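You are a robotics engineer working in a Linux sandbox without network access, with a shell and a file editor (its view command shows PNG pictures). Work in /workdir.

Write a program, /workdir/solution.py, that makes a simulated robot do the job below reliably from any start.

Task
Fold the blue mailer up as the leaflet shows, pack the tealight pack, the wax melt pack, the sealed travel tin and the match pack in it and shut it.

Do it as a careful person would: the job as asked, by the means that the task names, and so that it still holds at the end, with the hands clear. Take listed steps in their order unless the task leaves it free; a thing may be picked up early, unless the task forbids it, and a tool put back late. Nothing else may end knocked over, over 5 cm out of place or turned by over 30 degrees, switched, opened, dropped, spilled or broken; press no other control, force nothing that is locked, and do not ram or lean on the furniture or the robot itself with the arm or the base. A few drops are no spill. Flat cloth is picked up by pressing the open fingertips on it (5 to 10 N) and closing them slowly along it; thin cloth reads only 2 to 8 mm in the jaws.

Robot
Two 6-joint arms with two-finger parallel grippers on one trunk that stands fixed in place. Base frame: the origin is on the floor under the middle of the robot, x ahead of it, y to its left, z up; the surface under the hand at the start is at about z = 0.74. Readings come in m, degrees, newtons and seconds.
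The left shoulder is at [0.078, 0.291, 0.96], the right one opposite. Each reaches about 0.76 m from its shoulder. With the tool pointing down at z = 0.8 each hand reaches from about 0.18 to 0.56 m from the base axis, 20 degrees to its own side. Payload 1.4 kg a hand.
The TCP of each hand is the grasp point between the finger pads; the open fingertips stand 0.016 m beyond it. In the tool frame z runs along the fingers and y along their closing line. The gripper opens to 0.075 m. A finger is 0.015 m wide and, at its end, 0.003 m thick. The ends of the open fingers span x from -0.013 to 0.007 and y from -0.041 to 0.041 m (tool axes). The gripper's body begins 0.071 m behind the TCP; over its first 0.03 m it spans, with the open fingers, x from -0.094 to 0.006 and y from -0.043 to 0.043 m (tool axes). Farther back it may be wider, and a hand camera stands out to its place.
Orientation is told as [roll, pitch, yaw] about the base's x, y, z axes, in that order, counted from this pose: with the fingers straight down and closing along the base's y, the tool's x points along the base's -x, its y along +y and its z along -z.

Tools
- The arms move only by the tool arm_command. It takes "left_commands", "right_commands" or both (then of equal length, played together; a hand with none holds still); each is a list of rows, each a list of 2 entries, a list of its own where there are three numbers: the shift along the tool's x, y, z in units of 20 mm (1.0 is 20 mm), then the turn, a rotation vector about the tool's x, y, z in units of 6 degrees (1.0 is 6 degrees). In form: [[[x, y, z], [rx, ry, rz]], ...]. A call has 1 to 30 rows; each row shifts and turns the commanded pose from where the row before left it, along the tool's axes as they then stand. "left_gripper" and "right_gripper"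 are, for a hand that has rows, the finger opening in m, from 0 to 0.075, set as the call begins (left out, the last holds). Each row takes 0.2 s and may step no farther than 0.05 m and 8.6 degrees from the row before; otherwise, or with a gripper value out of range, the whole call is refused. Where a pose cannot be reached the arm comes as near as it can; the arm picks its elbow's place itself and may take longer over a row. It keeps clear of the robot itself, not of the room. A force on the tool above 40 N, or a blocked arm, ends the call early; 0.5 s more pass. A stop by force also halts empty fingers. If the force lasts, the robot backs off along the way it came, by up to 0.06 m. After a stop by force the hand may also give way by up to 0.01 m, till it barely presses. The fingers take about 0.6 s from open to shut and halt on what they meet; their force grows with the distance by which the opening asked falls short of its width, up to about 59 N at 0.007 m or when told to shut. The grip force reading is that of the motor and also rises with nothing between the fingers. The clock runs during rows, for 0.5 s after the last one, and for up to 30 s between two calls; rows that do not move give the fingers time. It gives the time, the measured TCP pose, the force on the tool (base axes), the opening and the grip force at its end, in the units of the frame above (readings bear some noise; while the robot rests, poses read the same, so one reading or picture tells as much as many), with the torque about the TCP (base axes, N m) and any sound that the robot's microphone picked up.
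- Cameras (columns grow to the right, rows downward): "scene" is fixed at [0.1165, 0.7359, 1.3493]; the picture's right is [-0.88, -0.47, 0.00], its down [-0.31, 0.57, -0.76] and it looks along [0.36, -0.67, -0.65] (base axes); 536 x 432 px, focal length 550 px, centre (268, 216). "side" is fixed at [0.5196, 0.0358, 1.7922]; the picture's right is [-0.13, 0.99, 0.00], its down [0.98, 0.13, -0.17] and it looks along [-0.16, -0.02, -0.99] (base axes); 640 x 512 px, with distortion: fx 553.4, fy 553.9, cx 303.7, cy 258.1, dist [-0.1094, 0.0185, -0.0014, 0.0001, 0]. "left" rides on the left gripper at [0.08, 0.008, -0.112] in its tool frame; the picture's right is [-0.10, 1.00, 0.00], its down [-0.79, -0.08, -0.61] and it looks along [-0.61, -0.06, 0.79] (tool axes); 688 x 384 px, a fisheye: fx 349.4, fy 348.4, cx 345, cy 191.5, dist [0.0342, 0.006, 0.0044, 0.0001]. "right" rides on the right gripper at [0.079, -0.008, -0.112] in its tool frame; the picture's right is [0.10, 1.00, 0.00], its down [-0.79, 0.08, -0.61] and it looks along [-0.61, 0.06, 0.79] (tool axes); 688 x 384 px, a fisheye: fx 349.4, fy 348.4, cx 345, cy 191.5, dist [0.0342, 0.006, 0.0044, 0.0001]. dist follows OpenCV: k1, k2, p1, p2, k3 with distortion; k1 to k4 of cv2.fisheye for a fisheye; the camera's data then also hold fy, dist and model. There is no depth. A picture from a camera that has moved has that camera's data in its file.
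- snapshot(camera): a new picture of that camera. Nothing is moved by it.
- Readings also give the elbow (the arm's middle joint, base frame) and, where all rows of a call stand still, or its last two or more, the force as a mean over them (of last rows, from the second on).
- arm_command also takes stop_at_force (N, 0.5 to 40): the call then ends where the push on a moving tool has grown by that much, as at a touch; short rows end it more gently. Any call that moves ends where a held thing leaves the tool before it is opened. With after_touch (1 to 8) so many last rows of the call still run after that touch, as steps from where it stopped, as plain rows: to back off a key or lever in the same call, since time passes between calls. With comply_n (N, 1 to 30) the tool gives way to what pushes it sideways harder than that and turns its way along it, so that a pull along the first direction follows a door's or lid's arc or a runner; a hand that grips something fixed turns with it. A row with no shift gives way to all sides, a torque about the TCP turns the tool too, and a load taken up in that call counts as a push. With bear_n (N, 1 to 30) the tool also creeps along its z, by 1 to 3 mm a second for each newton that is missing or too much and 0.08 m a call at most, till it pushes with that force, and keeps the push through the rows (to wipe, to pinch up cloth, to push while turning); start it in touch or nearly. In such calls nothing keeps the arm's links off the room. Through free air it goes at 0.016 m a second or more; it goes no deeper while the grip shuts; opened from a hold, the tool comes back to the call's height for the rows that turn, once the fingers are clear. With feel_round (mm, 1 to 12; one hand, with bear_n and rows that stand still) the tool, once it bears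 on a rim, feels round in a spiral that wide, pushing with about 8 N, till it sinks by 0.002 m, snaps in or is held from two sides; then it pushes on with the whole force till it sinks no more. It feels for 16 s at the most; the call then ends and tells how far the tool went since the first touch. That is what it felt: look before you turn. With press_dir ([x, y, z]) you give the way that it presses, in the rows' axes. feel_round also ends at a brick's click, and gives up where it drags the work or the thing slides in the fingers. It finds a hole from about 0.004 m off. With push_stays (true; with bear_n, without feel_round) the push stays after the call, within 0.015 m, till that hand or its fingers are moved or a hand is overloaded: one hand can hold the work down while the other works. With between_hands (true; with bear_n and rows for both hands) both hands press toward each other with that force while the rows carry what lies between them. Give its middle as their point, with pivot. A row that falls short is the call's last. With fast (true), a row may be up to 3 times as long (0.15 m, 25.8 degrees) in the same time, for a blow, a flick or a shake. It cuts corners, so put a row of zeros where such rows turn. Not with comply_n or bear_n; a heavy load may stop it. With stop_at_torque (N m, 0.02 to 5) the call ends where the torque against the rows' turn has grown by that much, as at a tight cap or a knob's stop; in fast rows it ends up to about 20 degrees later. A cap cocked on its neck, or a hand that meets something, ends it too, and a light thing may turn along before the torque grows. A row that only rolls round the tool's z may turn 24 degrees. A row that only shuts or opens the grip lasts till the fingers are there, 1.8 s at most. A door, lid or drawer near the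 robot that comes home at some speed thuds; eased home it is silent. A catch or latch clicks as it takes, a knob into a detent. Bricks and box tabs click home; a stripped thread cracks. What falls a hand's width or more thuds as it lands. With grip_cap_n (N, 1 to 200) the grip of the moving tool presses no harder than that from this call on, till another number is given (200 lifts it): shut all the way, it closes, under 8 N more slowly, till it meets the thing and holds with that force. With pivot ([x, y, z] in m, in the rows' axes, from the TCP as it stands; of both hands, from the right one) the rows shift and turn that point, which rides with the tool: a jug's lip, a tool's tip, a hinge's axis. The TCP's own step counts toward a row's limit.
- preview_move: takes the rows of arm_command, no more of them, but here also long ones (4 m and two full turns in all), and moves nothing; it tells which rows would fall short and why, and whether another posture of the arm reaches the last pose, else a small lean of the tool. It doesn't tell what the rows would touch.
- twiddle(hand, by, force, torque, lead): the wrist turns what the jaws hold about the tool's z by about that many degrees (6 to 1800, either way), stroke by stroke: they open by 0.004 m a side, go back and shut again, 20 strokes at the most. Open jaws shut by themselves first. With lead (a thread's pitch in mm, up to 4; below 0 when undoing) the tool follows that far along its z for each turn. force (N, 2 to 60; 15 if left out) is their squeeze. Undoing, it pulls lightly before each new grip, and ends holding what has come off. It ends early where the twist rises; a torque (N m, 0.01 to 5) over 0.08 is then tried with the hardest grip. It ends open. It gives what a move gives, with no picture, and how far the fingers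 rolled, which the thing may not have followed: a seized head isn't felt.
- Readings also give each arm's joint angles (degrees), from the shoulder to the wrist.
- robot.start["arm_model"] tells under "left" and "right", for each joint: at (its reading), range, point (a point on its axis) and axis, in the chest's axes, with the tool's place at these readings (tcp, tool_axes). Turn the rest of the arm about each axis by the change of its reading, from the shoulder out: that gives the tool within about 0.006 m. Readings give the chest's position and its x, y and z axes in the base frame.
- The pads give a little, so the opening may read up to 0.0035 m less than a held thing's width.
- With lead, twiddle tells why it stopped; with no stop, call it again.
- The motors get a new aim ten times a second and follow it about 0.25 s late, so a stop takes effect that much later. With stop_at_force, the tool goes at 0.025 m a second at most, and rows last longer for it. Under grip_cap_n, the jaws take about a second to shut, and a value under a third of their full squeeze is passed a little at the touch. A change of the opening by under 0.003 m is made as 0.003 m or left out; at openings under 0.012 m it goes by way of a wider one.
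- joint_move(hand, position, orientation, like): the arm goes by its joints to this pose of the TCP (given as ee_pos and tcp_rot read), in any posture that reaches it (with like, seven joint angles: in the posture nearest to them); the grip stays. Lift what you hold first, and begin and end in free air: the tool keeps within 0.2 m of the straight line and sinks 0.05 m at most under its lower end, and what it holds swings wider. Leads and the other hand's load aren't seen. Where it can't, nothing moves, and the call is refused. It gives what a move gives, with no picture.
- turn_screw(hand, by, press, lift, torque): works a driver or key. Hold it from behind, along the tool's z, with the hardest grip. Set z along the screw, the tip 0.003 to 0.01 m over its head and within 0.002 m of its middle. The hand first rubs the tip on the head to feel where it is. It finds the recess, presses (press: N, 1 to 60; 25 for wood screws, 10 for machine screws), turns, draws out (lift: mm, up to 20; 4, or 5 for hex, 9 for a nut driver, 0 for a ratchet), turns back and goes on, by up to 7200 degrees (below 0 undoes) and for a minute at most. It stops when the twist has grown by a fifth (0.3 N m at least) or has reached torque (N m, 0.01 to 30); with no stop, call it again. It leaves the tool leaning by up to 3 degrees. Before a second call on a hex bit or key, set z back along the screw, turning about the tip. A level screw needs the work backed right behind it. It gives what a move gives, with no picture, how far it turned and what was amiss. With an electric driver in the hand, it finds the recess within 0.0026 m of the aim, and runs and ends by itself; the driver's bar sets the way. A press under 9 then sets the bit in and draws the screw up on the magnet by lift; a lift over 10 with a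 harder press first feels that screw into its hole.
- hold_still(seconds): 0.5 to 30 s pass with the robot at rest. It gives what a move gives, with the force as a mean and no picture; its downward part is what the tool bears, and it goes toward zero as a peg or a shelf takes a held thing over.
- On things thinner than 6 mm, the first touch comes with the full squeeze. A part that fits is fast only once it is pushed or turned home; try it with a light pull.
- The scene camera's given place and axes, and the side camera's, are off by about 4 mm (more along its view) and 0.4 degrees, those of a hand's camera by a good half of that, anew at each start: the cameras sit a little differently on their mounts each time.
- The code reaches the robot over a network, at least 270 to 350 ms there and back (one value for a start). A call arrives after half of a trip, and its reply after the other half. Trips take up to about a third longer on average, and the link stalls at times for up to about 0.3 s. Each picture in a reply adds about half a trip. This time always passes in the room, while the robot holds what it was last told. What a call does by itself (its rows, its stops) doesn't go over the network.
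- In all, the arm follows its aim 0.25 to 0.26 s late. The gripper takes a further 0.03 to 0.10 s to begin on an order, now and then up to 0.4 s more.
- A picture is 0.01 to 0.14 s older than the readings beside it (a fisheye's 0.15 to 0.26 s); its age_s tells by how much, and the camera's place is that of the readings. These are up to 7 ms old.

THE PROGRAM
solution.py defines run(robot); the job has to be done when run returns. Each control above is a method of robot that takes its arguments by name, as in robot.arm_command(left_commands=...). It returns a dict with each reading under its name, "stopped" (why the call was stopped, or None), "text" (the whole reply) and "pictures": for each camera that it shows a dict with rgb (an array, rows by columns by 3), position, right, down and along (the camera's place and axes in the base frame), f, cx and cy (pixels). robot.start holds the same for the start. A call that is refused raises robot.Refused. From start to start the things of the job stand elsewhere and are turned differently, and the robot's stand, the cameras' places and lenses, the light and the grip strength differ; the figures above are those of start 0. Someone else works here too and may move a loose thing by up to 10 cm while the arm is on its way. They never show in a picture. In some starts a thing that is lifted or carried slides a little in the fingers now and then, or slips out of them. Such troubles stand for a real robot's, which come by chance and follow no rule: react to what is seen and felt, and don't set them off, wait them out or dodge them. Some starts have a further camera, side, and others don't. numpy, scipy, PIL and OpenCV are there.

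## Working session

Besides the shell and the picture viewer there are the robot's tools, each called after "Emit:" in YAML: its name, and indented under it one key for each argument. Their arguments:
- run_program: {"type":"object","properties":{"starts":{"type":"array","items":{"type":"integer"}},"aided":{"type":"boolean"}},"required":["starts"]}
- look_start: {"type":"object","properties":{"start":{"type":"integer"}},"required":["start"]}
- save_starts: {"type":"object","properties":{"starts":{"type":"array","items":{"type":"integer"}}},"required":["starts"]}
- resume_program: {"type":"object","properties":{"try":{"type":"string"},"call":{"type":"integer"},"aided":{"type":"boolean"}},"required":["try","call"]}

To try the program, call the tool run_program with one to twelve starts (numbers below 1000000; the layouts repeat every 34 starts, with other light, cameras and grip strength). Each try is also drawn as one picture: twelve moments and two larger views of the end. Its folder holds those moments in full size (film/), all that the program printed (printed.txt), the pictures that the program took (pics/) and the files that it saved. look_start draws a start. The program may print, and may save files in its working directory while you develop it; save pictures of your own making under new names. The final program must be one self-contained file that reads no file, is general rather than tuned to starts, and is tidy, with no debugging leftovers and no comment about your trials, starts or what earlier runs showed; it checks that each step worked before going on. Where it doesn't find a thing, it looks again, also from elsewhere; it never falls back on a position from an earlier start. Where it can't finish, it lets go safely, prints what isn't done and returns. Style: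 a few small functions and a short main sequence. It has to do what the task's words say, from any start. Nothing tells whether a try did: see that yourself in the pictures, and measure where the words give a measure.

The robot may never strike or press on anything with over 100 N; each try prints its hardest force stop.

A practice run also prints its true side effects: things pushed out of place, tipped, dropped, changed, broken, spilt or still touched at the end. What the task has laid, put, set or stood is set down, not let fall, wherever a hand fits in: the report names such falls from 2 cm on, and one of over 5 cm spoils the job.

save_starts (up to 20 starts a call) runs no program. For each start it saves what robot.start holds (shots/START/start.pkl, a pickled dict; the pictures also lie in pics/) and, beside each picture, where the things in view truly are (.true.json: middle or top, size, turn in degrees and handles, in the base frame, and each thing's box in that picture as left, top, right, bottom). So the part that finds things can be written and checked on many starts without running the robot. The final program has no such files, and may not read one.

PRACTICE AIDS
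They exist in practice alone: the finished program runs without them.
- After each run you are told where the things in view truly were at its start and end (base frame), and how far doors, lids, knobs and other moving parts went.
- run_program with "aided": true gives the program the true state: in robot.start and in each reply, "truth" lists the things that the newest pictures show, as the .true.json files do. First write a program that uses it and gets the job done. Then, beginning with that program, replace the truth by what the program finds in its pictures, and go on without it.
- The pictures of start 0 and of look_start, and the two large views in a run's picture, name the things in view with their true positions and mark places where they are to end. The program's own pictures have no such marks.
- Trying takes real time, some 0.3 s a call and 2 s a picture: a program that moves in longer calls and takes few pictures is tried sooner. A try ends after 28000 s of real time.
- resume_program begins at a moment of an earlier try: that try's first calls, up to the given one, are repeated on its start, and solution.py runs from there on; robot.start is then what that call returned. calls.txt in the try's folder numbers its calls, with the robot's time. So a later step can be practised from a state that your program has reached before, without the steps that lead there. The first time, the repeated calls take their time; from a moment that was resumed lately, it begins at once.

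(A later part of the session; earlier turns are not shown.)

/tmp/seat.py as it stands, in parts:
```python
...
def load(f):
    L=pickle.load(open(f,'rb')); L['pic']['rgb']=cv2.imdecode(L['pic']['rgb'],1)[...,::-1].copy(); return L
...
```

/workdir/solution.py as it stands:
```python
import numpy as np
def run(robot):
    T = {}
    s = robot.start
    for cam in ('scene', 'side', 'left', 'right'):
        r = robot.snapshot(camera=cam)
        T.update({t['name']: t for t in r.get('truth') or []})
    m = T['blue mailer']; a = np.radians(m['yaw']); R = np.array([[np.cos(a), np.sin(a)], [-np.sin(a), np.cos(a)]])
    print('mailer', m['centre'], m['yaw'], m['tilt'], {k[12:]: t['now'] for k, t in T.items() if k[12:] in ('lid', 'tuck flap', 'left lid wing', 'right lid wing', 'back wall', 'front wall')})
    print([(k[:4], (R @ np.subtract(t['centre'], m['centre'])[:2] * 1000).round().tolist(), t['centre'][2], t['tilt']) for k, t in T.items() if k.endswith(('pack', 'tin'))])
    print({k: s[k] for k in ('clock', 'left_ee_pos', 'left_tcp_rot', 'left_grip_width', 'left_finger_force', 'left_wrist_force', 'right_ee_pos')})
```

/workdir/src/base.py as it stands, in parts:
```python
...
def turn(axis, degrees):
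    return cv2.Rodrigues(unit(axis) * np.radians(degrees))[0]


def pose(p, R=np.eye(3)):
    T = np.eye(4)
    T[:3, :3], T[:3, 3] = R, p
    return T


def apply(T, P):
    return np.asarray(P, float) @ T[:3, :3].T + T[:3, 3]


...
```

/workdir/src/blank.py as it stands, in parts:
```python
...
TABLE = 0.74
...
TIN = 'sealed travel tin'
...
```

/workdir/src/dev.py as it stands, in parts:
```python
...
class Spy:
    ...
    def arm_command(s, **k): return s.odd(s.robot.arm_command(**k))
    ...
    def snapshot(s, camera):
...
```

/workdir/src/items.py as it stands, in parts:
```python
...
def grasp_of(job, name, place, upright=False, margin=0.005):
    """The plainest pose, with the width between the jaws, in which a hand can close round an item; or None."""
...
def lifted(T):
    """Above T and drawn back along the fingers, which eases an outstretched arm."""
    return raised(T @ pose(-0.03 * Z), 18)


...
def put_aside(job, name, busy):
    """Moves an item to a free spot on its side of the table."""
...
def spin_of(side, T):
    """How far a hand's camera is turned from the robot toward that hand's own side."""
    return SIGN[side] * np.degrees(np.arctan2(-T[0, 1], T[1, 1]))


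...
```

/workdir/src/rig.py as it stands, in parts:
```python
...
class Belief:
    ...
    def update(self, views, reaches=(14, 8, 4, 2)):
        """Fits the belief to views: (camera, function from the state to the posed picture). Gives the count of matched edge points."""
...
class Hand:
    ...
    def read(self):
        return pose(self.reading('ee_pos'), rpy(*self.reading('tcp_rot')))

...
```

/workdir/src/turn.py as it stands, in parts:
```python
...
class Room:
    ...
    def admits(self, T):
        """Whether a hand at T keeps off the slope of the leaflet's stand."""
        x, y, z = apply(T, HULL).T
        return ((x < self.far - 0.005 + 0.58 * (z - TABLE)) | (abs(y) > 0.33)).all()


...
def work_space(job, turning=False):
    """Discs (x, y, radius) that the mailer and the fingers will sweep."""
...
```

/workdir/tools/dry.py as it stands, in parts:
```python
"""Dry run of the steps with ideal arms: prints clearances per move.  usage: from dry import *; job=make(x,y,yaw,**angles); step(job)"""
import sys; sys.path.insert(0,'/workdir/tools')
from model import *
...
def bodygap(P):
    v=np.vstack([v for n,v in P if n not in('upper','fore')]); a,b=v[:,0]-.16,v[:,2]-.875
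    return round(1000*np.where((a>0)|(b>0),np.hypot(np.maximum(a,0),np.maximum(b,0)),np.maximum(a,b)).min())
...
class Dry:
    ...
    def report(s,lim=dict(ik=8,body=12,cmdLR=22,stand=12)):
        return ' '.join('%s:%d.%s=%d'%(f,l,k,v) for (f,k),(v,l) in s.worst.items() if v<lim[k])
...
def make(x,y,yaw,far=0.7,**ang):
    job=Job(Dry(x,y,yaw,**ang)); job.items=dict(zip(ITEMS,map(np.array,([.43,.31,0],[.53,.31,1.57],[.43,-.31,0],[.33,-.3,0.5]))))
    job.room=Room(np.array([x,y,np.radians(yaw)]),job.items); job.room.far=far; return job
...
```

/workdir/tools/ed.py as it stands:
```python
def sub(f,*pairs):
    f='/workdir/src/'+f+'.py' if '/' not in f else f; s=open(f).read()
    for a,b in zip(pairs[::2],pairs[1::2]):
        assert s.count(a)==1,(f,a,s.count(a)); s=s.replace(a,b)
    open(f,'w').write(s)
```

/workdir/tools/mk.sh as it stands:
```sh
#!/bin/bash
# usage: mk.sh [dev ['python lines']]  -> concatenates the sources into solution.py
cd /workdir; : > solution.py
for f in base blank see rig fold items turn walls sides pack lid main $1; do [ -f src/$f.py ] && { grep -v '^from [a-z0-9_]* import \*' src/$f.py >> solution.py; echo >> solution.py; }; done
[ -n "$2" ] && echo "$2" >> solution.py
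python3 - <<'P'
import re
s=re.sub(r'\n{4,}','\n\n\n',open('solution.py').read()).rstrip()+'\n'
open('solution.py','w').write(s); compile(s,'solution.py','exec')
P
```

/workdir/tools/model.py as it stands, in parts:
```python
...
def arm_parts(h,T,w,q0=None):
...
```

```bash
cd /workdir && cat > /tmp/w5.py <<'P'
import glob,pickle,sys,re,os
sys.path.insert(0,'/workdir/src')
for d in sorted(glob.glob('/workdir/runs/0[678][0-9]_start*')):
    if not os.path.exists(d+'/log.txt') or int(os.path.basename(d)[:3])<69: continue
    L=open(d+'/log.txt').read()
    if '===== shut_lid' not in L: continue
    seg=L.split('===== shut_lid')[1]
    ns=[int(n) for n in re.findall(r'#(\d+) LOOK',seg)]
    def ang(n):
        T={}
        for k in (n-2,n-1,n):
            for t in pickle.load(open(d+'/log_%03d.pkl'%k,'rb'))['truth'] or []: T[t['name']]=t
        return [T.get('blue mailer '+k,{}).get('now') for k in ('left lid wing','right lid wing','lid')], T.get('blue mailer',{}).get('yaw'), T.get('blue mailer',{}).get('centre')
    if len(ns)<3: continue
    a=ang(ns[1]); b=ang(ns[-1])
    if a[1] is None or b[1] is None: continue
    print(os.path.basename(d),a[0],b[0],'dyaw %.0f'%(b[1]-a[1]),'dx %.0f %.0f'%(1000*(b[2][0]-a[2][0]),1000*(b[2][1]-a[2][1])))
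P
python3 /tmp/w5.py
```

```text
069_start1 [91.3, 91.0, -1.8] [91.3, 91.0, 91.1] dyaw 0 dx 10 3
069_start15 [91.4, 92.4, -1.7] [None, None, 91.1] dyaw 0 dx 13 1
069_start19 [92.3, 91.5, -0.9] [92.3, None, 91.0] dyaw 0 dx -2 2
069_start20 [91.1, 89.9, 2.4] [91.1, None, 91.0] dyaw 0 dx 1 0
069_start21 [91.7, 91.4, -1.0] [91.7, None, 91.1] dyaw 0 dx 1 2
069_start23 [92.7, 91.9, -2.8] [92.6, 91.9, 91.0] dyaw 0 dx 1 2
069_start25 [92.5, 91.6, -2.3] [89.9, 91.5, 91.1] dyaw 0 dx 7 0
069_start27 [91.9, 92.4, 2.1] [91.9, None, 91.1] dyaw -1 dx 2 3
069_start28 [92.6, 92.1, -2.2] [92.5, None, 91.0] dyaw -1 dx -1 1
069_start7 [92.2, 90.8, -2.2] [92.1, 90.7, 91.0] dyaw 0 dx 3 0
071_start0 [91.7, 91.5, -2.5] [None, 91.4, 91.0] dyaw 1 dx 0 0
071_start10 [90.9, 91.9, 0.3] [90.9, 90.8, 91.0] dyaw -1 dx -1 3
071_start14 [91.5, 91.0, -1.3] [91.5, 91.0, 91.0] dyaw 1 dx -6 4
071_start16 [91.5, 92.2, -1.3] [91.5, None, 91.1] dyaw 0 dx 14 0
071_start17 [92.0, 91.5, -0.9] [91.9, 91.4, 91.1] dyaw 0 dx 5 1
071_start24 [92.1, 92.5, -1.8] [None, None, 91.1] dyaw 0 dx 14 1
071_start29 [91.3, 92.6, -2.4] [91.2, None, 91.1] dyaw 0 dx -1 1
071_start30 [91.8, 91.8, -1.9] [91.8, None, 91.0] dyaw 0 dx -2 1
071_start31 [90.9, 91.2, -2.1] [None, 91.2, 91.1] dyaw 1 dx 14 1
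071_start32 [92.5, 92.5, -0.7] [92.4, 92.4, 91.1] dyaw 0 dx 1 2
071_start33 [91.7, 92.1, -0.8] [91.6, 92.1, 91.1] dyaw 0 dx 8 3
074_start44 [92.5, 91.7, -2.9] [92.5, None, 91.1] dyaw 0 dx 5 1
074_start45 [91.7, 91.8, -1.0] [91.7, None, 91.2] dyaw 0 dx 7 2
074_start46 [93.0, 91.2, -1.1] [93.0, None, 91.1] dyaw 0 dx 10 1
074_start47 [90.5, 91.7, -1.8] [90.4, None, 91.0] dyaw 1 dx 17 2
074_start48 [91.5, 92.2, -1.7] [91.5, 92.2, 91.1] dyaw -1 dx 13 3
074_start49 [91.5, 92.3, -1.5] [91.5, None, 91.2] dyaw 0 dx 15 0
074_start50 [91.0, 91.7, -1.9] [90.9, 91.6, 91.0] dyaw 0 dx -2 1
074_start52 [91.2, 91.0, -1.8] [None, None, 91.0] dyaw 1 dx 11 -2
074_start53 [91.6, 91.7, -2.3] [91.6, 91.7, 91.0] dyaw -1 dx -1 2
074_start54 [92.1, 91.4, -1.3] [92.0, 91.4, 91.0] dyaw 0 dx 12 3
074_start55 [91.4, 91.4, -2.3] [91.4, None, 91.1] dyaw 0 dx 2 1
078_start61 [92.2, 91.7, -0.1] [92.2, 91.7, 91.0] dyaw 1 dx 8 -3
078_start68 [92.3, 92.1, -1.6] [92.2, None, 91.1] dyaw 0 dx 11 2
078_start69 [92.0, 92.6, -0.8] [None, 92.5, 91.2] dyaw 1 dx 13 0
078_start70 [91.2, 91.8, -0.1] [91.1, None, 91.0] dyaw 0 dx -1 0
078_start71 [93.0, 92.3, -1.5] [92.9, 92.3, 91.1] dyaw -1 dx 1 1
078_start73 [92.2, 92.7, -0.3] [92.2, 92.7, 91.0] dyaw -1 dx 2 2
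078_start74 [92.5, 92.2, -0.6] [92.4, None, 91.0] dyaw 1 dx 15 2
078_start75 [91.5, 91.0, -1.4] [91.4, 91.0, 91.1] dyaw 0 dx 13 0
078_start77 [92.5, 90.3, -2.1] [None, 90.3, 91.0] dyaw 0 dx 8 -1
078_start78 [91.9, 92.0, -2.0] [91.8, 92.0, 91.1] dyaw 1 dx 13 -1
079_start68 [91.1, 92.3, -2.4] [None, None, 91.1] dyaw 0 dx 9 0
079_start72 [92.2, 90.4, -2.2] [92.1, 90.4, 91.1] dyaw -1 dx -2 1
079_start76 [92.6, 92.1, -2.2] [92.6, 92.1, 91.0] dyaw 1 dx 1 3
079_start79 [92.3, 92.8, -0.9] [92.2, None, 91.0] dyaw 1 dx -3 2
079_start80 [92.7, 92.1, -1.8] [92.7, None, 91.1] dyaw 1 dx 12 1
079_start81 [91.9, 91.1, -0.4] [91.9, 91.1, 91.0] dyaw -1 dx -1 2
079_start82 [92.5, 92.4, -2.1] [92.4, None, 91.2] dyaw 0 dx 6 1
079_start83 [91.8, 91.3, -2.4] [None, 91.2, 91.0] dyaw 1 dx 1 1
079_start84 [92.2, 91.0, -0.3] [92.2, 91.0, 91.0] dyaw 0 dx 2 2
079_start85 [90.8, 90.8, -1.1] [90.7, None, 91.1] dyaw 0 dx 12 2
079_start86 [91.9, 92.1, -2.3] [None, None, 91.1] dyaw 1 dx 16 0
079_start87 [92.9, 91.1, 0.7] [92.9, 91.0, 91.0] dyaw -1 dx 3 0
083_start100 [92.4, 91.8, -2.1] [92.4, None, 91.0] dyaw 0 dx -1 1
083_start101 [91.3, 90.9, 1.1] [91.2, None, 91.0] dyaw 0 dx -4 3
083_start102 [91.3, 91.6, -2.3] [91.3, 91.6, 91.0] dyaw 0 dx -1 3
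083_start103 [91.5, 92.6, -2.3] [91.4, None, 91.0] dyaw 0 dx -1 2
083_start104 [92.2, 93.0, -0.2] [92.2, 93.0, 91.0] dyaw 0 dx -4 1
083_start70 [91.7, 91.3, -1.2] [91.7, None, 91.2] dyaw 0 dx -3 2
083_start72 [92.0, 92.0, -1.0] [92.0, 92.0, 91.2] dyaw 0 dx 13 1
083_start73 [91.0, 90.9, -1.0] [90.9, 90.9, 91.1] dyaw -1 dx 6 1
083_start81 [91.8, 91.0, -1.2] [91.8, 91.0, 91.0] dyaw 0 dx -4 4
083_start91 [93.2, 92.9, -1.1] [93.2, 92.8, 91.0] dyaw 0 dx 5 0
083_start95 [92.3, 91.4, -1.7] [92.3, 91.4, 91.0] dyaw 1 dx 5 1
084_start102 [93.1, 91.3, -2.6] [93.1, 91.3, 91.1] dyaw 0 dx 4 0
084_start70 [92.1, 92.3, 0.7] [92.1, None, 91.0] dyaw 0 dx -6 3
084_start93 [91.0, 91.6, -1.0] [91.0, 91.5, 91.1] dyaw 0 dx 12 3
084_start95 [92.1, 91.7, -2.1] [92.0, 91.7, 91.1] dyaw 0 dx 8 2
085_start70 [91.0, 91.9, -2.4] [90.9, None, 91.1] dyaw 0 dx 1 2
086_start93 [91.9, 92.5, -0.5] [91.9, 92.5, 91.1] dyaw 0 dx 4 1
086_start95 [91.4, 90.8, -2.4] [91.3, 90.7, 91.2] dyaw 1 dx 4 3
```

```bash
cd /workdir && python3 - <<'P'
import glob,pickle,re,os
for d in glob.glob('runs/069_start22')+glob.glob('runs/070_start22'):
    print(d)
    for f in sorted(glob.glob(d+'/log_*.pkl'))[-28:]:
        D=pickle.load(open(f,'rb')); T={t['name']:t for t in D['truth'] or []}
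        print(f[-7:-4],D['tag'],D['cam'],'%.0f'%D['clock'],[T.get('blue mailer '+k,{}).get('now') for k in ('left lid wing','right lid wing','lid','tuck flap')],T.get('blue mailer',{}).get('yaw'))
P
grep -n -A14 'fold_wing' runs/083_start95/log.txt | cut -c1-170 | head -40
```

```text
runs/069_start22
154 attempt/regain scene 863 [90.7, 91.1, None, 99.7] -86.0
155 attempt/regain side 863 [90.7, 91.1, None, 99.7] -86.0
156 attempt/shut_lid left 886 [90.8, 91.1, None, 99.1] -84.0
157 attempt/shut_lid right 886 [90.8, 91.1, None, 99.1] -84.0
158 attempt/shut_lid scene 886 [90.8, 91.1, None, 99.1] -84.0
159 attempt/shut_lid side 886 [90.8, 91.1, None, 99.1] -84.0
160 attempt/peek scene 886 [90.8, 91.1, None, 99.1] -84.0
161 attempt/regain left 894 [90.8, 91.1, None, 99.1] -84.0
162 attempt/regain right 894 [90.8, 91.1, None, 99.1] -84.0
163 attempt/regain scene 894 [90.8, 91.1, None, 99.1] -84.0
164 attempt/regain side 894 [90.8, 91.1, None, 99.1] -84.0
165 attempt/shut_lid left 918 [91.0, 91.1, None, None] -84.0
166 attempt/shut_lid right 918 [91.0, 91.1, None, 98.6] -84.0
167 attempt/shut_lid scene 918 [91.0, 91.1, None, 98.6] -84.0
168 attempt/shut_lid side 918 [91.0, 91.1, None, 98.6] None
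169 attempt/peek scene 918 [91.0, 91.1, None, 98.6] None
170 attempt/regain left 926 [91.0, 91.1, None, 98.6] None
171 attempt/regain right 926 [91.0, 91.1, None, 98.6] None
172 attempt/regain scene 926 [91.0, 91.1, None, 98.6] None
173 attempt/regain side 926 [91.0, 91.1, None, 98.6] None
174 attempt/shut_lid left 951 [91.2, 91.1, None, 98.4] None
175 attempt/shut_lid right 951 [91.2, 91.1, None, 98.4] None
176 attempt/shut_lid scene 951 [91.2, 91.1, None, 98.4] None
177 attempt/shut_lid side 951 [91.2, 91.1, None, 98.4] None
178 attempt/peek scene 951 [91.2, 91.1, None, 98.4] None
179 peek scene 959 [91.2, 91.1, None, 98.4] None
180 peek left 959 [91.2, 91.1, None, 98.4] None
181 peek right 959 [91.2, 91.1, None, 98.4] None
runs/070_start22
006 bring_lid_down/steady right 809 [91.7, 91.2, -1.0, 57.5] -92.0
007 bring_lid_down/steady scene 809 [91.7, 91.2, -1.0, 57.5] -92.0
008 bring_lid_down/peek side 813 [91.7, 91.2, -1.0, 57.5] -92.0
009 bring_lid_down/peek side 817 [91.7, 91.2, 19.5, 113.3] -92.0
010 bring_lid_down/peek side 819 [91.7, 91.2, 23.9, 116.2] -92.0
011 bring_lid_down/peek side 821 [91.7, 91.2, 26.8, 116.1] -92.0
012 bring_lid_down/peek side 823 [91.7, 91.2, 26.8, 114.8] -92.0
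013 bring_lid_down/peek side 825 [91.7, 91.2, 27.1, 118.5] -92.0
014 bring_lid_down/peek side 827 [91.7, 91.2, 30.6, 119.3] -92.0
015 bring_lid_down/peek side 828 [91.7, 91.2, 34.3, 119.4] -92.0
016 bring_lid_down/peek side 830 [91.7, 91.2, 39.8, 119.4] -92.0
017 bring_lid_down/peek side 834 [91.7, 91.2, 39.2, 121.0] -92.0
018 bring_lid_down/peek side 836 [91.7, 91.2, 46.3, 120.5] -92.0
019 bring_lid_down/peek side 838 [91.7, 91.2, 52.4, 120.2] -92.0
020 bring_lid_down/peek side 840 [91.7, 91.2, 57.1, 120.2] -92.0
021 bring_lid_down/peek side 842 [91.7, 91.2, 62.8, 119.3] -92.0
022 bring_lid_down/peek side 844 [91.7, 91.2, 66.8, 118.6] -92.0
023 bring_lid_down/peek side 847 [91.7, 91.2, 81.1, 97.5] -93.0
024 press_lid/peek side 849 [91.7, 91.2, 83.4, 95.6] -93.0
025 press_lid/peek side 854 [91.7, 91.2, 91.1, 88.5] -93.0
026 press_lid/peek side 861 [91.7, 91.2, 91.1, 88.5] -93.0
027 shut_lid left 865 [91.7, 91.2, 91.1, 88.5] -93.0
028 shut_lid right 865 [91.7, 91.2, 91.1, 88.5] None
029 shut_lid scene 865 [None, 91.2, 91.1, 88.5] None
030 shut_lid side 865 [None, 91.2, 91.1, 88.5] None
031 peek scene 865 [None, 91.2, 91.1, 88.5] None
032 peek left 865 [None, 91.2, 91.1, 88.5] None
033 peek right 865 [None, 91.2, 91.1, 88.5] None
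448: 862.0 c474   fold_flaps/fold_wing  | L -70 61 94 e -3 1 2 F 0.8 -0.2 -8.0 w2.4 | R 171 107 110 e 2 1 -1 F -0.5 0.4 -0.3 w62.1
449: 862.0 c477 #140 LOOK fold_flaps/fold_wing n365 ag0.98 at 410 6 269 err -1 2 0 0.5s
450: 865.9 c478   fold_flaps/fold_wing  | L -70 60 94 e -3 -0 1 F 0.8 -0.2 -7.9 w2.4 | R 116 106 100 e 1 -1 -6 F 0.7 0.2 0.4 w62.1
451: 867.7 c479   fold_wing/sweep  | L -69 61 94 e -3 1 2 F -1.8 2.6 -8.2 w2.4 | R 117 84 99 e -1 -7 -7 F 0.8 -2.3 0.8 w61.9
452- 867.7 c479     felt wing 5>16.1 T2.2
453: 869.1 c480   fold_wing/sweep  | L -70 60 94 e -3 0 2 F 0.2 1.6 -8.2 w2.4 | R 117 81 102 e 1 2 -4 F 0.1 -2.2 0.5 w61.7
454- 869.1 c480     felt wing 25>21.1 T2.1
455: 870.6 c481   fold_wing/sweep  | L -69 59 94 e -2 -0 2 F 0.8 1.6 -8.1 w2.6 | R 113 70 102 e 4 2 -5 F -1.2 -2.5 0.4 w61.7
456- 870.6 c481     felt wing 45>38.8 T2.7
457: 872.0 c482   fold_wing/sweep  | L -70 60 94 e -3 1 2 F 2.2 1.2 -8.3 w2.4 | R 102 59 102 e 1 -1 -5 F -2.7 -0.7 0.2 w61.9
458- 872.0 c482     felt wing 64>62.9 T2.6
459: 873.2 c483   fold_wing/sweep  | L -71 61 94 e -4 1 2 F 3.6 0.4 -8.4 w2.4 | R 86 50 103 e -3 -5 -4 F -2.1 0.6 0.4 w62.1
460- 873.2 c483     felt wing 84>88.5 T2.0
461: 874.5 c484   fold_wing/sweep  | L -71 61 94 e -4 1 1 F 3.8 -0.5 -8.2 w2.4 | R 75 53 105 e -2 -3 -2 F -1.4 0.8 -0.1 w62.1
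462- 874.5 c484     felt wing 104>105.6 T1.5
463: 875.8 c485   fold_wing/sweep  | L -71 61 94 e -4 1 2 F 3.8 -1.4 -8.3 w2.4 | R 64 59 106 e -1 -1 -0 F -1.4 1.3 -0.1 w62.1
464- 875.8 c485     felt wing 124>124.3 T1.9
465: 876.8 c486   fold_wing/sweep  | L -71 61 94 e -4 1 2 F 3.7 -1.6 -8.2 w2.4 | R 61 62 106 e -0 1 -1 F -1.6 1.8 -0.2 w62.1
466- 876.8 c486     felt wing 130>130.4 T2.3
467: 878.9 c487   fold_flaps/fold_wing  | L -69 59 94 e -2 -0 2 F 0.5 -0.2 -7.8 w2.4 | R 62 56 100 e 2 -1 -6 F 0.4 0.4 0.5 w4.9
468: 880.7 c488   fold_flaps/fold_wing  | L -69 59 94 e -2 -0 2 F 0.4 -0.3 -7.8 w2.4 | R 62 62 104 e 3 -2 -3 F -0.7 0.5 -0.3 w62.1
469: 883.1 c489   fold_flaps/fold_wing  | L -69 59 94 e -2 -0 2 F 0.4 -0.3 -7.8 w2.4 | R 158 56 128 e -0 -1 -2 F 0.6 -0.3 0.6 w62.1
470: 883.1 c492 #143 LOOK fold_flaps/fold_wing n337 ag0.97 at 410 5 268 err -1 2 -1 wingR=89(92) 0.6s
471- 887.4 c493   fold_flaps/take_tuck  | L -71 59 94 e -2 0 1 F 0.1 -0.6 -7.8 w2.4 | R 108 61 212 e -2 -0 -0 F 0.7 -0.1 0.2 w55.9
472- 887.4 c496 #146 LOOK fold_flaps/take_tuck n345 ag0.96 at 412 6 269 err 1 3 -0 0.7s
473- 891.7 c497   fold_flaps/take_tuck  | L -70 58 93 e -3 1 1 F 0.3 -0.5 -7.8 w2.4 | R 23 59 197 e 3 -2 -0 F 0.4 0.3 -0.2 w55.9
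474- 893.7 c498   fold_flaps/take_tuck  | L -70 58 93 e -3 1 1 F 0.3 -0.5 -7.8 w2.4 | R 21 60 198 e 1 -1 0 F 0.4 0.0 -0.1 w2.0
475- 897.6 c499   fold_flaps/twist_tuck  | L -69 83 90 e -2 9 2 F -0.2 -4.7 -4.2 w2.4 | R 25 88 169 e 5 1 2 F -0.3 1.2 -0.2 w2.0
476- 905.8 c501   fold_flaps/twist_tuck  | L -71 60 93 e -4 -0 1 F 1.1 0.4 -6.2 w2.4 | R 22 42 187 e 2 2 1 F 0.9 -1.5 -0.1 w2.0
477- 907.4 c502   fold_flaps/change_hands  | L 70 57 87 e 2 -0 -5 F 0.5 -0.2 0.3 w62.2
478- 909.2 c503   fold_flaps/change_hands  | L 149 57 121 e 1 0 -0 F 0.1 -0.7 0.2 w62.2
479- 911.5 c504   change_hands/bear  | R -21 41 186 e -1 0 -0 F -0.6 -0.8 -7.0 w2.0
480: 912.8 c505   fold_flaps/fold_wing  | L 168 106 112 e -1 0 0 F 0.5 -0.6 0.1 w62.2 | R -21 41 186 e -1 0 -0 F -0.6 -0.8 -7.0 w2.0
481: 912.8 c508 #149 LOOK fold_flaps/fold_wing n354 ag0.96 at 412 8 269 err 0 4 -0 tuck=58(61) 0.6s
482: 916.7 c509   fold_flaps/fold_wing  | L 113 107 104 e -2 -0 -2 F 0.5 0.4 0.1 w62.2 | R -24 40 186 e -1 -0 -0 F -0.3 -0.2 -7.3 w2.0
483: 918.7 c510   fold_wing/sweep  | L 116 86 102 e -2 -6 -4 F 0.8 -2.5 0.3 w62.1 | R -24 42 186 e -2 1 -1 F -3.1 2.6 -5.1 w2.0
484- 918.7 c510     felt wing 5>14.5 T2.3
485: 920.1 c511   fold_wing/sweep  | L 115 84 105 e -1 4 -1 F 0.5 -3.3 0.4 w62.1 | R -26 43 187 e -3 2 0 F -1.0 1.3 -5.7 w2.0
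486- 920.1 c511     felt wing 25>19.6 T3.1
487: 921.6 c512   fold_wing/sweep  | L 111 73 106 e 1 3 -1 F -1.1 -3.3 0.1 w61.9 | R -24 42 186 e -2 2 -0 F 0.4 1.8 -5.4 w2.0
```

Emit:
resume_program:
  try: "087_start113"
  call: 504
  aided: true

```text
start 113: the program ran to its end; ended at 917 s after 4 calls; force stops 0; side effects: sampler box lid is still touched; sampler box flap is still touched; picture: runs/093_start113/film.png
truly, at the start (base frame, m): blue mailer middle [0.422, -0.116, 0.741], turned -1.0 degrees; tealight pack middle [0.351, 0.283, 0.749], turned 172.0 degrees; blue mailer inside top [0.422, -0.112, 0.743], turned -1.0 degrees; wax melt pack middle [0.283, 0.164, 0.749], turned -119.0 degrees; sealed travel tin middle [0.34, -0.34, 0.75], turned 129.0 degrees; match pack middle [0.246, -0.329, 0.748], turned 150.0 degrees; blue mailer left front ear middle [0.305, -0.202, 0.741], turned to -0.0 degrees (shut 90.0, open 0.0); blue mailer left lid wing middle [0.321, 0.06, 0.741], turned to 0.0 degrees (shut 90.0, open 0.0); blue mailer left back ear middle [0.307, -0.028, 0.741], turned to 0.0 degrees (shut 90.0, open 0.0); blue mailer front wall middle [0.421, -0.204, 0.741], turned to 0.0 degrees (shut 90.0, open 0.0); blue mailer left outer wall middle [0.3, -0.115, 0.741], turned to -0.0 degrees (shut 90.0, open 0.0); blue mailer left wall top middle [0.267, -0.115, 0.741], turned to 0.0 degrees (shut 90.0, open 0.0); blue mailer left inner wall middle [0.236, -0.114, 0.741], turned to 0.0 degrees (shut 90.0, open 0.0); blue mailer lid middle [0.424, 0.058, 0.741], turned to -0.0 degrees (shut 90.0, open 0.0); blue mailer back wall middle [0.423, -0.028, 0.741], turned to -0.0 degrees (shut 90.0, open 0.0); blue mailer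 tuck flap middle [0.425, 0.141, 0.741], turned to -0.0 degrees (shut 90.0, open 0.0)
truly, at the end (base frame, m): blue mailer middle [0.41, 0.005, 0.741], turned -87.0 degrees; tealight pack middle [0.416, 0.046, 0.752], turned 101.0 degrees; wax melt pack middle [0.371, 0.036, 0.752], turned -87.0 degrees; match pack middle [0.375, -0.035, 0.751], turned -86.0 degrees; blue mailer tuck flap middle [0.369, 0.004, 0.83], turned to 120.8 degrees (shut 90.0, open 0.0); blue mailer lid middle [0.418, 0.006, 0.828], turned to 59.6 degrees (shut 90.0, open 0.0); blue mailer front wall middle [0.351, 0.003, 0.77], turned to 89.6 degrees (shut 90.0, open 0.0); blue mailer left lid wing middle [0.403, 0.087, 0.81], turned to 89.4 degrees (shut 90.0, open 0.0); blue mailer right lid wing middle [0.41, -0.076, 0.81], turned to 90.8 degrees (shut 90.0, open 0.0); blue mailer left wall top middle [0.406, 0.096, 0.8], turned to 80.4 degrees (shut 90.0, open 0.0); blue mailer right wall top middle [0.414, -0.085, 0.8], turned to 80.7 degrees (shut 90.0, open 0.0); blue mailer right front ear middle [0.381, -0.086, 0.769], turned to 89.6 degrees (shut 90.0, open 0.0); blue mailer left front ear middle [0.373, 0.094, 0.769], turned to 89.6 degrees (shut 90.0, open 0.0); blue mailer left inner wall middle [0.406, 0.092, 0.772], turned to 98.8 degrees (shut 90.0, open 0.0); blue mailer back wall middle [0.468, 0.008, 0.771], turned to 91.1 degrees (shut 90.0, open 0.0); blue mailer right inner wall middle [0.414, -0.081, 0.772], turned to 98.5 degrees (shut 90.0, open 0.0)
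truly, parts that move: blue mailer left front ear turns from 90 (shut) to 0 (open) degrees: -0 at the start, -0 to 89.6 on the way, 89.6 at the end; blue mailer left lid wing turns from 90 (shut) to 0 (open) degrees: 0 at the start, 0 to 89.5 on the way, 89.4 at the end; blue mailer left back ear turns from 90 (shut) to 0 (open) degrees: 0 at the start, 0 to 0 on the way, 0 at the end; blue mailer front wall turns from 90 (shut) to 0 (open) degrees: 0 at the start, 0 to 89.6 on the way, 89.6 at the end; blue mailer left outer wall turns from 90 (shut) to 0 (open) degrees: -0 at the start, -0 to -0 on the way, -0 at the end; blue mailer left wall top turns from 90 (shut) to 0 (open) degrees: 0 at the start, 0 to 80.4 on the way, 80.4 at the end; blue mailer left inner wall turns from 90 (shut) to 0 (open) degrees: 0 at the start, 0 to 98.8 on the way, 98.8 at the end; blue mailer lid turns from 90 (shut) to 0 (open) degrees: -0 at the start, -0 to 59.6 on the way, 59.6 at the end
mailer [0.41, 0.005, 0.741] -87.0 0 {'tuck flap': 120.8, 'lid': 59.6, 'front wall': 89.6, 'left lid wing': 89.4, 'right lid wing': 90.8, 'back wall': 91.1}
[('teal', [-41.0, 8.0], 0.752, 0), ('wax ', [-33.0, -37.0], 0.752, 0), ('matc', [38.0, -37.0], 0.751, 0)]
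{'clock': 915.2, 'left_ee_pos': [0.3709, -0.0019, 0.855], 'left_tcp_rot': [42.7, -29.2, -114.9], 'left_grip_width': 0.0401, 'left_finger_force': 1.0, 'left_wrist_force': [-0.6, 0.3, 4.0], 'right_ee_pos': [0.3447, -0.1689, 0.8326]}
```

```bash
cd /workdir && cat > /tmp/probe2.py <<'P'
import numpy as np
from scipy.spatial.transform import Rotation as Rot
DOWN = np.diag([-1., 1, -1])
def P(p, r):
    T = np.eye(4); T[:3, :3] = Rot.from_euler('xyz', r, degrees=True).as_matrix() @ DOWN; T[:3, 3] = p; return T
def show(robot, s):
    T = {}
    for cam in ('side', 'scene'):
        r = robot.snapshot(camera=cam)
        T.update({t['name']: t for t in r.get('truth') or []})
    m = T['blue mailer']; a = np.radians(m['yaw']); R = np.array([[np.cos(a), np.sin(a)], [-np.sin(a), np.cos(a)]])
    print(m['centre'], m['yaw'], m['tilt'], [T.get('blue mailer ' + k, {}).get('now') for k in ('lid', 'tuck flap', 'left lid wing', 'right lid wing')],
          [(k[:3], (R @ np.subtract(t['centre'], m['centre'])[:2] * 1000).round().tolist()) for k, t in T.items() if k.endswith(('pack', 'tin'))], s['left_ee_pos'], s['left_finger_force'])
def run(robot):
    s = robot.start; A = P(s['left_ee_pos'], s['left_tcp_rot'])
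    for B, n in ((P([0.3709, -0.0019, 0.855], [42.7, -29.2, -114.9]), N), (P([0.3657, -0.0023, 0.8483], [48.0, -27.5, -117.2]), N)):
        D = np.linalg.inv(A) @ B; w = np.degrees(Rot.from_matrix(D[:3, :3]).as_rotvec())
        s = robot.arm_command(left_commands=[[(D[:3, 3] / 0.02 / n).tolist(), (w / 6 / n).tolist()]] * n, left_gripper=0.04)
        show(robot, s); A = B
N = 3
P
cp /tmp/probe2.py solution.py
```

```text
(no output)
```

Emit:
resume_program:
  try: "087_start113"
  call: 503
  aided: true

```text
start 113: the program ran to its end; ended at 919 s after 6 calls; force stops 0; side effects: sampler box lid is still touched; sampler box flap is still touched; picture: runs/094_start113/film.png
truly, at the start (base frame, m): blue mailer middle [0.422, -0.116, 0.741], turned -1.0 degrees; tealight pack middle [0.351, 0.283, 0.749], turned 172.0 degrees; blue mailer inside top [0.422, -0.112, 0.743], turned -1.0 degrees; wax melt pack middle [0.283, 0.164, 0.749], turned -119.0 degrees; sealed travel tin middle [0.34, -0.34, 0.75], turned 129.0 degrees; match pack middle [0.246, -0.329, 0.748], turned 150.0 degrees; blue mailer left front ear middle [0.305, -0.202, 0.741], turned to -0.0 degrees (shut 90.0, open 0.0); blue mailer left lid wing middle [0.321, 0.06, 0.741], turned to 0.0 degrees (shut 90.0, open 0.0); blue mailer left back ear middle [0.307, -0.028, 0.741], turned to 0.0 degrees (shut 90.0, open 0.0); blue mailer front wall middle [0.421, -0.204, 0.741], turned to 0.0 degrees (shut 90.0, open 0.0); blue mailer left outer wall middle [0.3, -0.115, 0.741], turned to -0.0 degrees (shut 90.0, open 0.0); blue mailer left wall top middle [0.267, -0.115, 0.741], turned to 0.0 degrees (shut 90.0, open 0.0); blue mailer left inner wall middle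 [0.236, -0.114, 0.741], turned to 0.0 degrees (shut 90.0, open 0.0); blue mailer lid middle [0.424, 0.058, 0.741], turned to -0.0 degrees (shut 90.0, open 0.0); blue mailer back wall middle [0.423, -0.028, 0.741], turned to -0.0 degrees (shut 90.0, open 0.0); blue mailer tuck flap middle [0.425, 0.141, 0.741], turned to -0.0 degrees (shut 90.0, open 0.0)
truly, at the end (base frame, m): blue mailer middle [0.414, 0.002, 0.741], turned -93.0 degrees; tealight pack middle [0.45, 0.023, 0.752], turned 87.0 degrees; wax melt pack middle [0.397, 0.029, 0.752], turned -97.0 degrees; match pack middle [0.386, -0.038, 0.751], turned -93.0 degrees; blue mailer tuck flap middle [0.368, 0.004, 0.824], turned to 115.1 degrees (shut 90.0, open 0.0); blue mailer lid middle [0.42, 0.002, 0.824], turned to 63.0 degrees (shut 90.0, open 0.0); blue mailer front wall middle [0.355, 0.005, 0.77], turned to 89.6 degrees (shut 90.0, open 0.0); blue mailer left lid wing middle [0.414, 0.084, 0.806], turned to 89.5 degrees (shut 90.0, open 0.0); blue mailer right lid wing middle [0.405, -0.079, 0.806], turned to 90.9 degrees (shut 90.0, open 0.0); blue mailer left wall top middle [0.419, 0.092, 0.8], turned to 80.4 degrees (shut 90.0, open 0.0); blue mailer right wall top middle [0.409, -0.088, 0.8], turned to 80.7 degrees (shut 90.0, open 0.0); blue mailer left front ear middle [0.386, 0.094, 0.769], turned to 89.5 degrees (shut 90.0, open 0.0); blue mailer right front ear middle [0.376, -0.086, 0.769], turned to 89.5 degrees (shut 90.0, open 0.0); blue mailer left inner wall middle [0.419, 0.088, 0.772], turned to 98.8 degrees (shut 90.0, open 0.0); blue mailer right inner wall middle [0.41, -0.084, 0.772], turned to 98.5 degrees (shut 90.0, open 0.0); blue mailer right outer wall middle [0.409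, -0.091, 0.771], turned to 89.6 degrees (shut 90.0, open 0.0)
truly, parts that move: blue mailer left front ear turns from 90 (shut) to 0 (open) degrees: -0 at the start, -0 to 89.5 on the way, 89.5 at the end; blue mailer left lid wing turns from 90 (shut) to 0 (open) degrees: 0 at the start, 0 to 89.5 on the way, 89.5 at the end; blue mailer left back ear turns from 90 (shut) to 0 (open) degrees: 0 at the start, 0 to 0 on the way, 0 at the end; blue mailer front wall turns from 90 (shut) to 0 (open) degrees: 0 at the start, 0 to 89.6 on the way, 89.6 at the end; blue mailer left outer wall turns from 90 (shut) to 0 (open) degrees: -0 at the start, -0 to -0 on the way, -0 at the end; blue mailer left wall top turns from 90 (shut) to 0 (open) degrees: 0 at the start, 0 to 80.4 on the way, 80.4 at the end; blue mailer left inner wall turns from 90 (shut) to 0 (open) degrees: 0 at the start, 0 to 98.8 on the way, 98.8 at the end; blue mailer lid turns from 90 (shut) to 0 (open) degrees: -0 at the start, -0 to 63 on the way, 63 at the end
[0.413, 0.002, 0.741] -93.0 0 [60.2, 117.2, 89.5, 90.9] [('tea', [-23.0, 35.0]), ('wax', [-26.0, -18.0]), ('sea', [45.0, 29.0]), ('mat', [40.0, -26.0])] [0.3701, -0.0021, 0.8555] 1.6
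[0.414, 0.002, 0.741] -93.0 0 [63.0, 115.1, 89.5, 90.9] [('tea', [-23.0, 35.0]), ('wax', [-26.0, -18.0]), ('mat', [41.0, -26.0])] [0.3662, -0.0014, 0.8513] 1.4
```

```bash
cd /workdir && python3 - <<'P'
import sys; sys.path.insert(0,'tools')
from ed import sub
sub('items','for a in (0, -12, 12, -24, 24, -36, -45) for b','for a in (0, -12, 12, -24, 24, 33, -36, -45) for b')
sub('items',"""        goal = next((T for T in goals if -60 < spin_of(side, T) < 120 and all(map(hand.reaches, (T, lifted(T), T @ pose(-0.07 * Z))))), start)""",
"""        goal = next((T for T in goals if -60 < spin_of(side, T) < 120 and job.room.admits(T)
                     and all(map(hand.reaches, (T, lifted(T), T @ pose(-0.07 * Z))))), start)""")
P
cat > /tmp/g4.py <<'P'
import sys; sys.path.insert(0,'/workdir/tools'); sys.path.insert(0,'/tmp')
from dry import *
import items as IT
for n,p in ((TIN,(0.197,-0.2,0)),(TIN,(0.19,-0.2,0)),(TIN,(0.18,-0.15,0)),(TIN,(0.19,-0.07,0)),(TIN,(0.185,-0.3,0)),('match pack',(0.19,-0.3,1.5)),('match pack',(0.19,-0.3,0.8)),('tealight pack',(0.19,0.3,0.3)),('tealight pack',(0.2,0.3,1.0)),('tealight pack',(0.2,0.3,1.57)),('tealight pack',(0.215,0.3,1.57)),('tealight pack',(0.23,0.3,1.57))):
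    job=make(0.42,0,-90,far=0.58,front=90,back=90,outerL=90,outerR=90,topL=80,topR=80,innerL=99,innerR=99,fearL=90,fearR=90,bearL=90,bearR=90); job.items[n]=np.array(p); job.rig.quiet=True
    job.items['match pack' if n==TIN else TIN]=np.array([0.43,-0.3,0])
    g=grasp_of(job,n,job.items[n])
    if g is None: print(n,p,'no grasp'); continue
    put_aside(job,n,work_space(job))
    print(n,p,'z-axis',g[0][:3,2].round(2),'->',job.items[n].round(3),job.rig.report())
P
python3 /tmp/g4.py
```

```text
sealed travel tin (0.197, -0.2, 0) z-axis [-0.41  0.   -0.91] -> [ 0.529 -0.31   1.57 ] set_down:129.stand=0 ease_grip:135.stand=0 put_aside:189.stand=2
sealed travel tin (0.19, -0.2, 0) z-axis [-0.47 -0.27 -0.84] -> [ 0.529 -0.31   1.57 ] pick:104.body=1 set_down:129.stand=0 ease_grip:135.stand=0 put_aside:189.stand=10
sealed travel tin (0.18, -0.15, 0) z-axis [-0.54  0.   -0.84] -> [ 0.529 -0.31   1.57 ] pick:104.body=10 set_down:129.stand=0 ease_grip:135.stand=0 put_aside:189.stand=1
sealed travel tin (0.19, -0.07, 0) z-axis [-0.47 -0.27 -0.84] -> [ 0.529 -0.31   1.57 ] pick:104.body=1 set_down:129.stand=0 ease_grip:135.stand=0 put_aside:189.stand=10
sealed travel tin (0.185, -0.3, 0) z-axis [-0.47 -0.27 -0.84] -> [ 0.529 -0.31   1.57 ] pick:104.body=-4 put_aside:178.body=9 set_down:129.stand=0 ease_grip:135.stand=0 put_aside:189.stand=10
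match pack (0.19, -0.3, 1.5) z-axis [-0.54  0.04 -0.84] -> [ 0.19 -0.3   1.5 ] 
match pack (0.19, -0.3, 0.8) z-axis [-0.47 -0.28 -0.84] -> [ 0.348 -0.31   1.57 ] pick:104.body=4
tealight pack (0.19, 0.3, 0.3) z-axis [-0.52 -0.16 -0.84] -> [ 0.409  0.31  -1.572] pick:104.body=9
tealight pack (0.2, 0.3, 1.0) z-axis [-0.4  -0.37 -0.84] -> [ 0.409  0.31  -1.   ] pick:104.body=7
tealight pack (0.2, 0.3, 1.57) no grasp
tealight pack (0.215, 0.3, 1.57) z-axis [-0.33  0.28 -0.9 ] -> [0.429 0.31  0.5  ] 
tealight pack (0.23, 0.3, 1.57) z-axis [-0.2   0.16 -0.97] -> [0.429 0.31  3.142] 
```

```bash
cd /workdir && grep -n "def arm_parts" -B3 -A32 tools/model.py | cut -c1-220 | head -70; cat > /tmp/g5.py <<'P'
import sys; sys.path.insert(0,'/workdir/tools'); sys.path.insert(0,'/tmp')
from dry import *
n,p='match pack',(0.19,-0.3,1.5)
job=make(0.42,0,-90,far=0.58,front=90,back=90,outerL=90,outerR=90,topL=80,topR=80,innerL=99,innerR=99,fearL=90,fearR=90,bearL=90,bearR=90); job.items[n]=np.array(p)
job.items[TIN]=np.array([0.43,-0.3,0])
put_aside(job,n,work_space(job)); print(job.items[n])
P
python3 /tmp/g5.py
```

```text
18-    P.append(('rod',cyl((-15,0,-128),(85,y,-121),5,6)))
19-    P.append(('cam',boxv((-12,12),(-12,12),(-12,12))@turn([0,1,0],37).T+[87,y,-121]))
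20-    return [(n,v/1000) for n,v in P]
21:def arm_parts(h,T,w,q0=None):
22-    K=KIN[h]; q,m=K.ik(T,q0); F,pts,ax=K.fk(q)
23-    P=[(n,apply(T,v)) for n,v in hand_parts(w,h)]
24-    wc=apply(T,[-0.044,0,-0.166])
25-    P.append(('j6',cyl(wc-0.03*unit(pts[4]-wc),pts[4]+0.04*unit(pts[4]-wc),0.033)))
26-    P.append(('j5',cyl(pts[3]-0.038*ax[3],pts[3]+0.038*ax[3],0.035)))
27-    P.append(('j56',cyl(pts[3],pts[4],0.033)))
28-    P.append(('fore',cyl(pts[2],pts[3],0.038)))
29-    P.append(('upper',cyl(pts[1],pts[2],0.042)))
30-    return P,q,m
31-def mailer_parts(M,ang):
32-    Ps=panel_poses(ang); out=[]
33-    for n,(_,_,_,o) in PANELS.items():
34-        v=np.array([[x/1000,y/1000,z] for x,y in o for z in (0,CARD)])
35-        out.append((n,apply(M@Ps[n],v)))
36-    return out
37-def gjk(A,B):
38-    # distance between convex hulls (Gilbert's algorithm with small QP)
39-    from scipy.optimize import nnls
40-    S=[A[0]-B[0]]; v=S[0]
41-    for _ in range(30):
42-        p=A[np.argmin(A@v)]-B[np.argmax(B@v)]
43-        if v@v-v@p<1e-9+1e-3*(v@v): break
44-        S.append(p); W=np.array(S)
45-        l,_=nnls(np.vstack([W.T*100,np.ones(len(W))*10]),[0,0,0,10]); l/=l.sum()
46-        v=l@W; S=[s for s,k in zip(S,l) if k>1e-9]
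47-        if v@v<1e-10: return 0.0
48-    return float(np.linalg.norm(v))
49-def clearance(P,Q,limit=0.04,skip=()):
50-    out={}
51-    for n,a in P:
52-        lo,hi=a.min(0),a.max(0)
53-        for m,b in Q:
 1 fly:235 
 2 pick:104 R body=17 R low=26(rail)
 3 pick:106 R body=20 R low=26(rail)
 4 put_aside:178 R body=26
 5 fly:235 
 6 set_down:129 R body=18 R low=26(rail)
 7 ease_grip:135 R body=18 R low=26(rail)
 8 put_aside:189 
[ 0.19 -0.3   1.5 ]
```

```bash
cd /workdir && python3 - <<'P'
import sys; sys.path.insert(0,'tools')
from ed import sub
sub('rig',"for x in (70, 102) for y in (-20, 20) for z in (-105, -135)]) / 1000","for x in (70, 102) for y in (-20, 20) for z in (-105, -135)]) / 1000")
P
cat > /tmp/g6.py <<'P'
import sys; sys.path.insert(0,'/workdir/tools')
from dry import *
for x,y,spin in ((0.19,-0.2,30),(0.185,-0.3,30),(0.19,-0.2,0)):
    R=turn(Z,spin)@turn(Y,33)@DOWN; T=pose(np.array([x,y,TABLE+0.011])-0.008*R[:,2],R)
    P,q,m=arm_parts('R',T,0.075)
    print([(n,bodygap([(n,v)])) for n,v in P if n not in('upper','fore') and bodygap([(n,v)])<25]); h=apply(T,OPEN_HULL); print(np.maximum(h[:,0]-0.175,h[:,2]-0.888).min())
P
python3 /tmp/g6.py; sed -n 1,20p tools/model.py | cut -c1-200
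```

```text
[('f+1', 1), ('f+1', 11), ('f+1', 17), ('f+1', 21), ('f+1', 23)]
0.006131118012856929
[('f+1', -4), ('f+1', 6), ('f+1', 12), ('f+1', 16), ('f+1', 18), ('cam', 22)]
0.0011311180128569243
[('f-1', 20), ('f+1', 20)]
0.013322955749365706
import sys; sys.path.insert(0,'/workdir/tools'); sys.path.insert(0,'/workdir/src')
from kins import *
from blank import *
from scipy.spatial import ConvexHull, cKDTree
def boxv(x,y,z): return np.array([[a,b,c] for a in x for b in y for c in z],float)
def cyl(a,b,r,n=10):
    a,b=np.array(a,float),np.array(b,float); d=unit(b-a); u=unit(np.cross(d,[.3,.5,.8])); v=np.cross(d,u)
    return np.array([p+r*(np.cos(t)*u+np.sin(t)*v) for p in (a,b) for t in np.arange(n)*2*np.pi/n])
SECT=[(16,-6,2.5),(-10,-31,7.5),(-30,-50,15),(-50,-70,26),(-58,-78,29),(-72,-80,29)]
def hand_parts(w,h='L'):
    w=w*1000; P=[]
    for s in (-1,1):
        for (z0,x0,t0),(z1,x1,t1) in zip(SECT,SECT[1:]):
            P.append(('f%+d'%s,np.vstack([boxv((x0,7),(s*w/2,s*(w/2+t0)),(z0,)),boxv((x1,7),(s*w/2,s*(w/2+t1)),(z1,))])))
    P.append(('rail',boxv((-94,7),(-45,45),(-100,-71))))
    P.append(('motor',cyl((-44,0,-100),(-44,0,-170),30)))
    y=8 if h=='L' else -8
    P.append(('rod',cyl((-15,0,-128),(85,y,-121),5,6)))
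    P.append(('cam',boxv((-12,12),(-12,12),(-12,12))@turn([0,1,0],37).T+[87,y,-121]))
    return [(n,v/1000) for n,v in P]
```

```bash
cd /workdir && tools/mk.sh && grep -n -i -E 'DEV\b|truth|pickle|open\(' solution.py | head; wc -l solution.py; cp solution.py old/solution_095.py; rm -rf old/src_095; cp -r src old/src_095
```

```text
1960 solution.py
```

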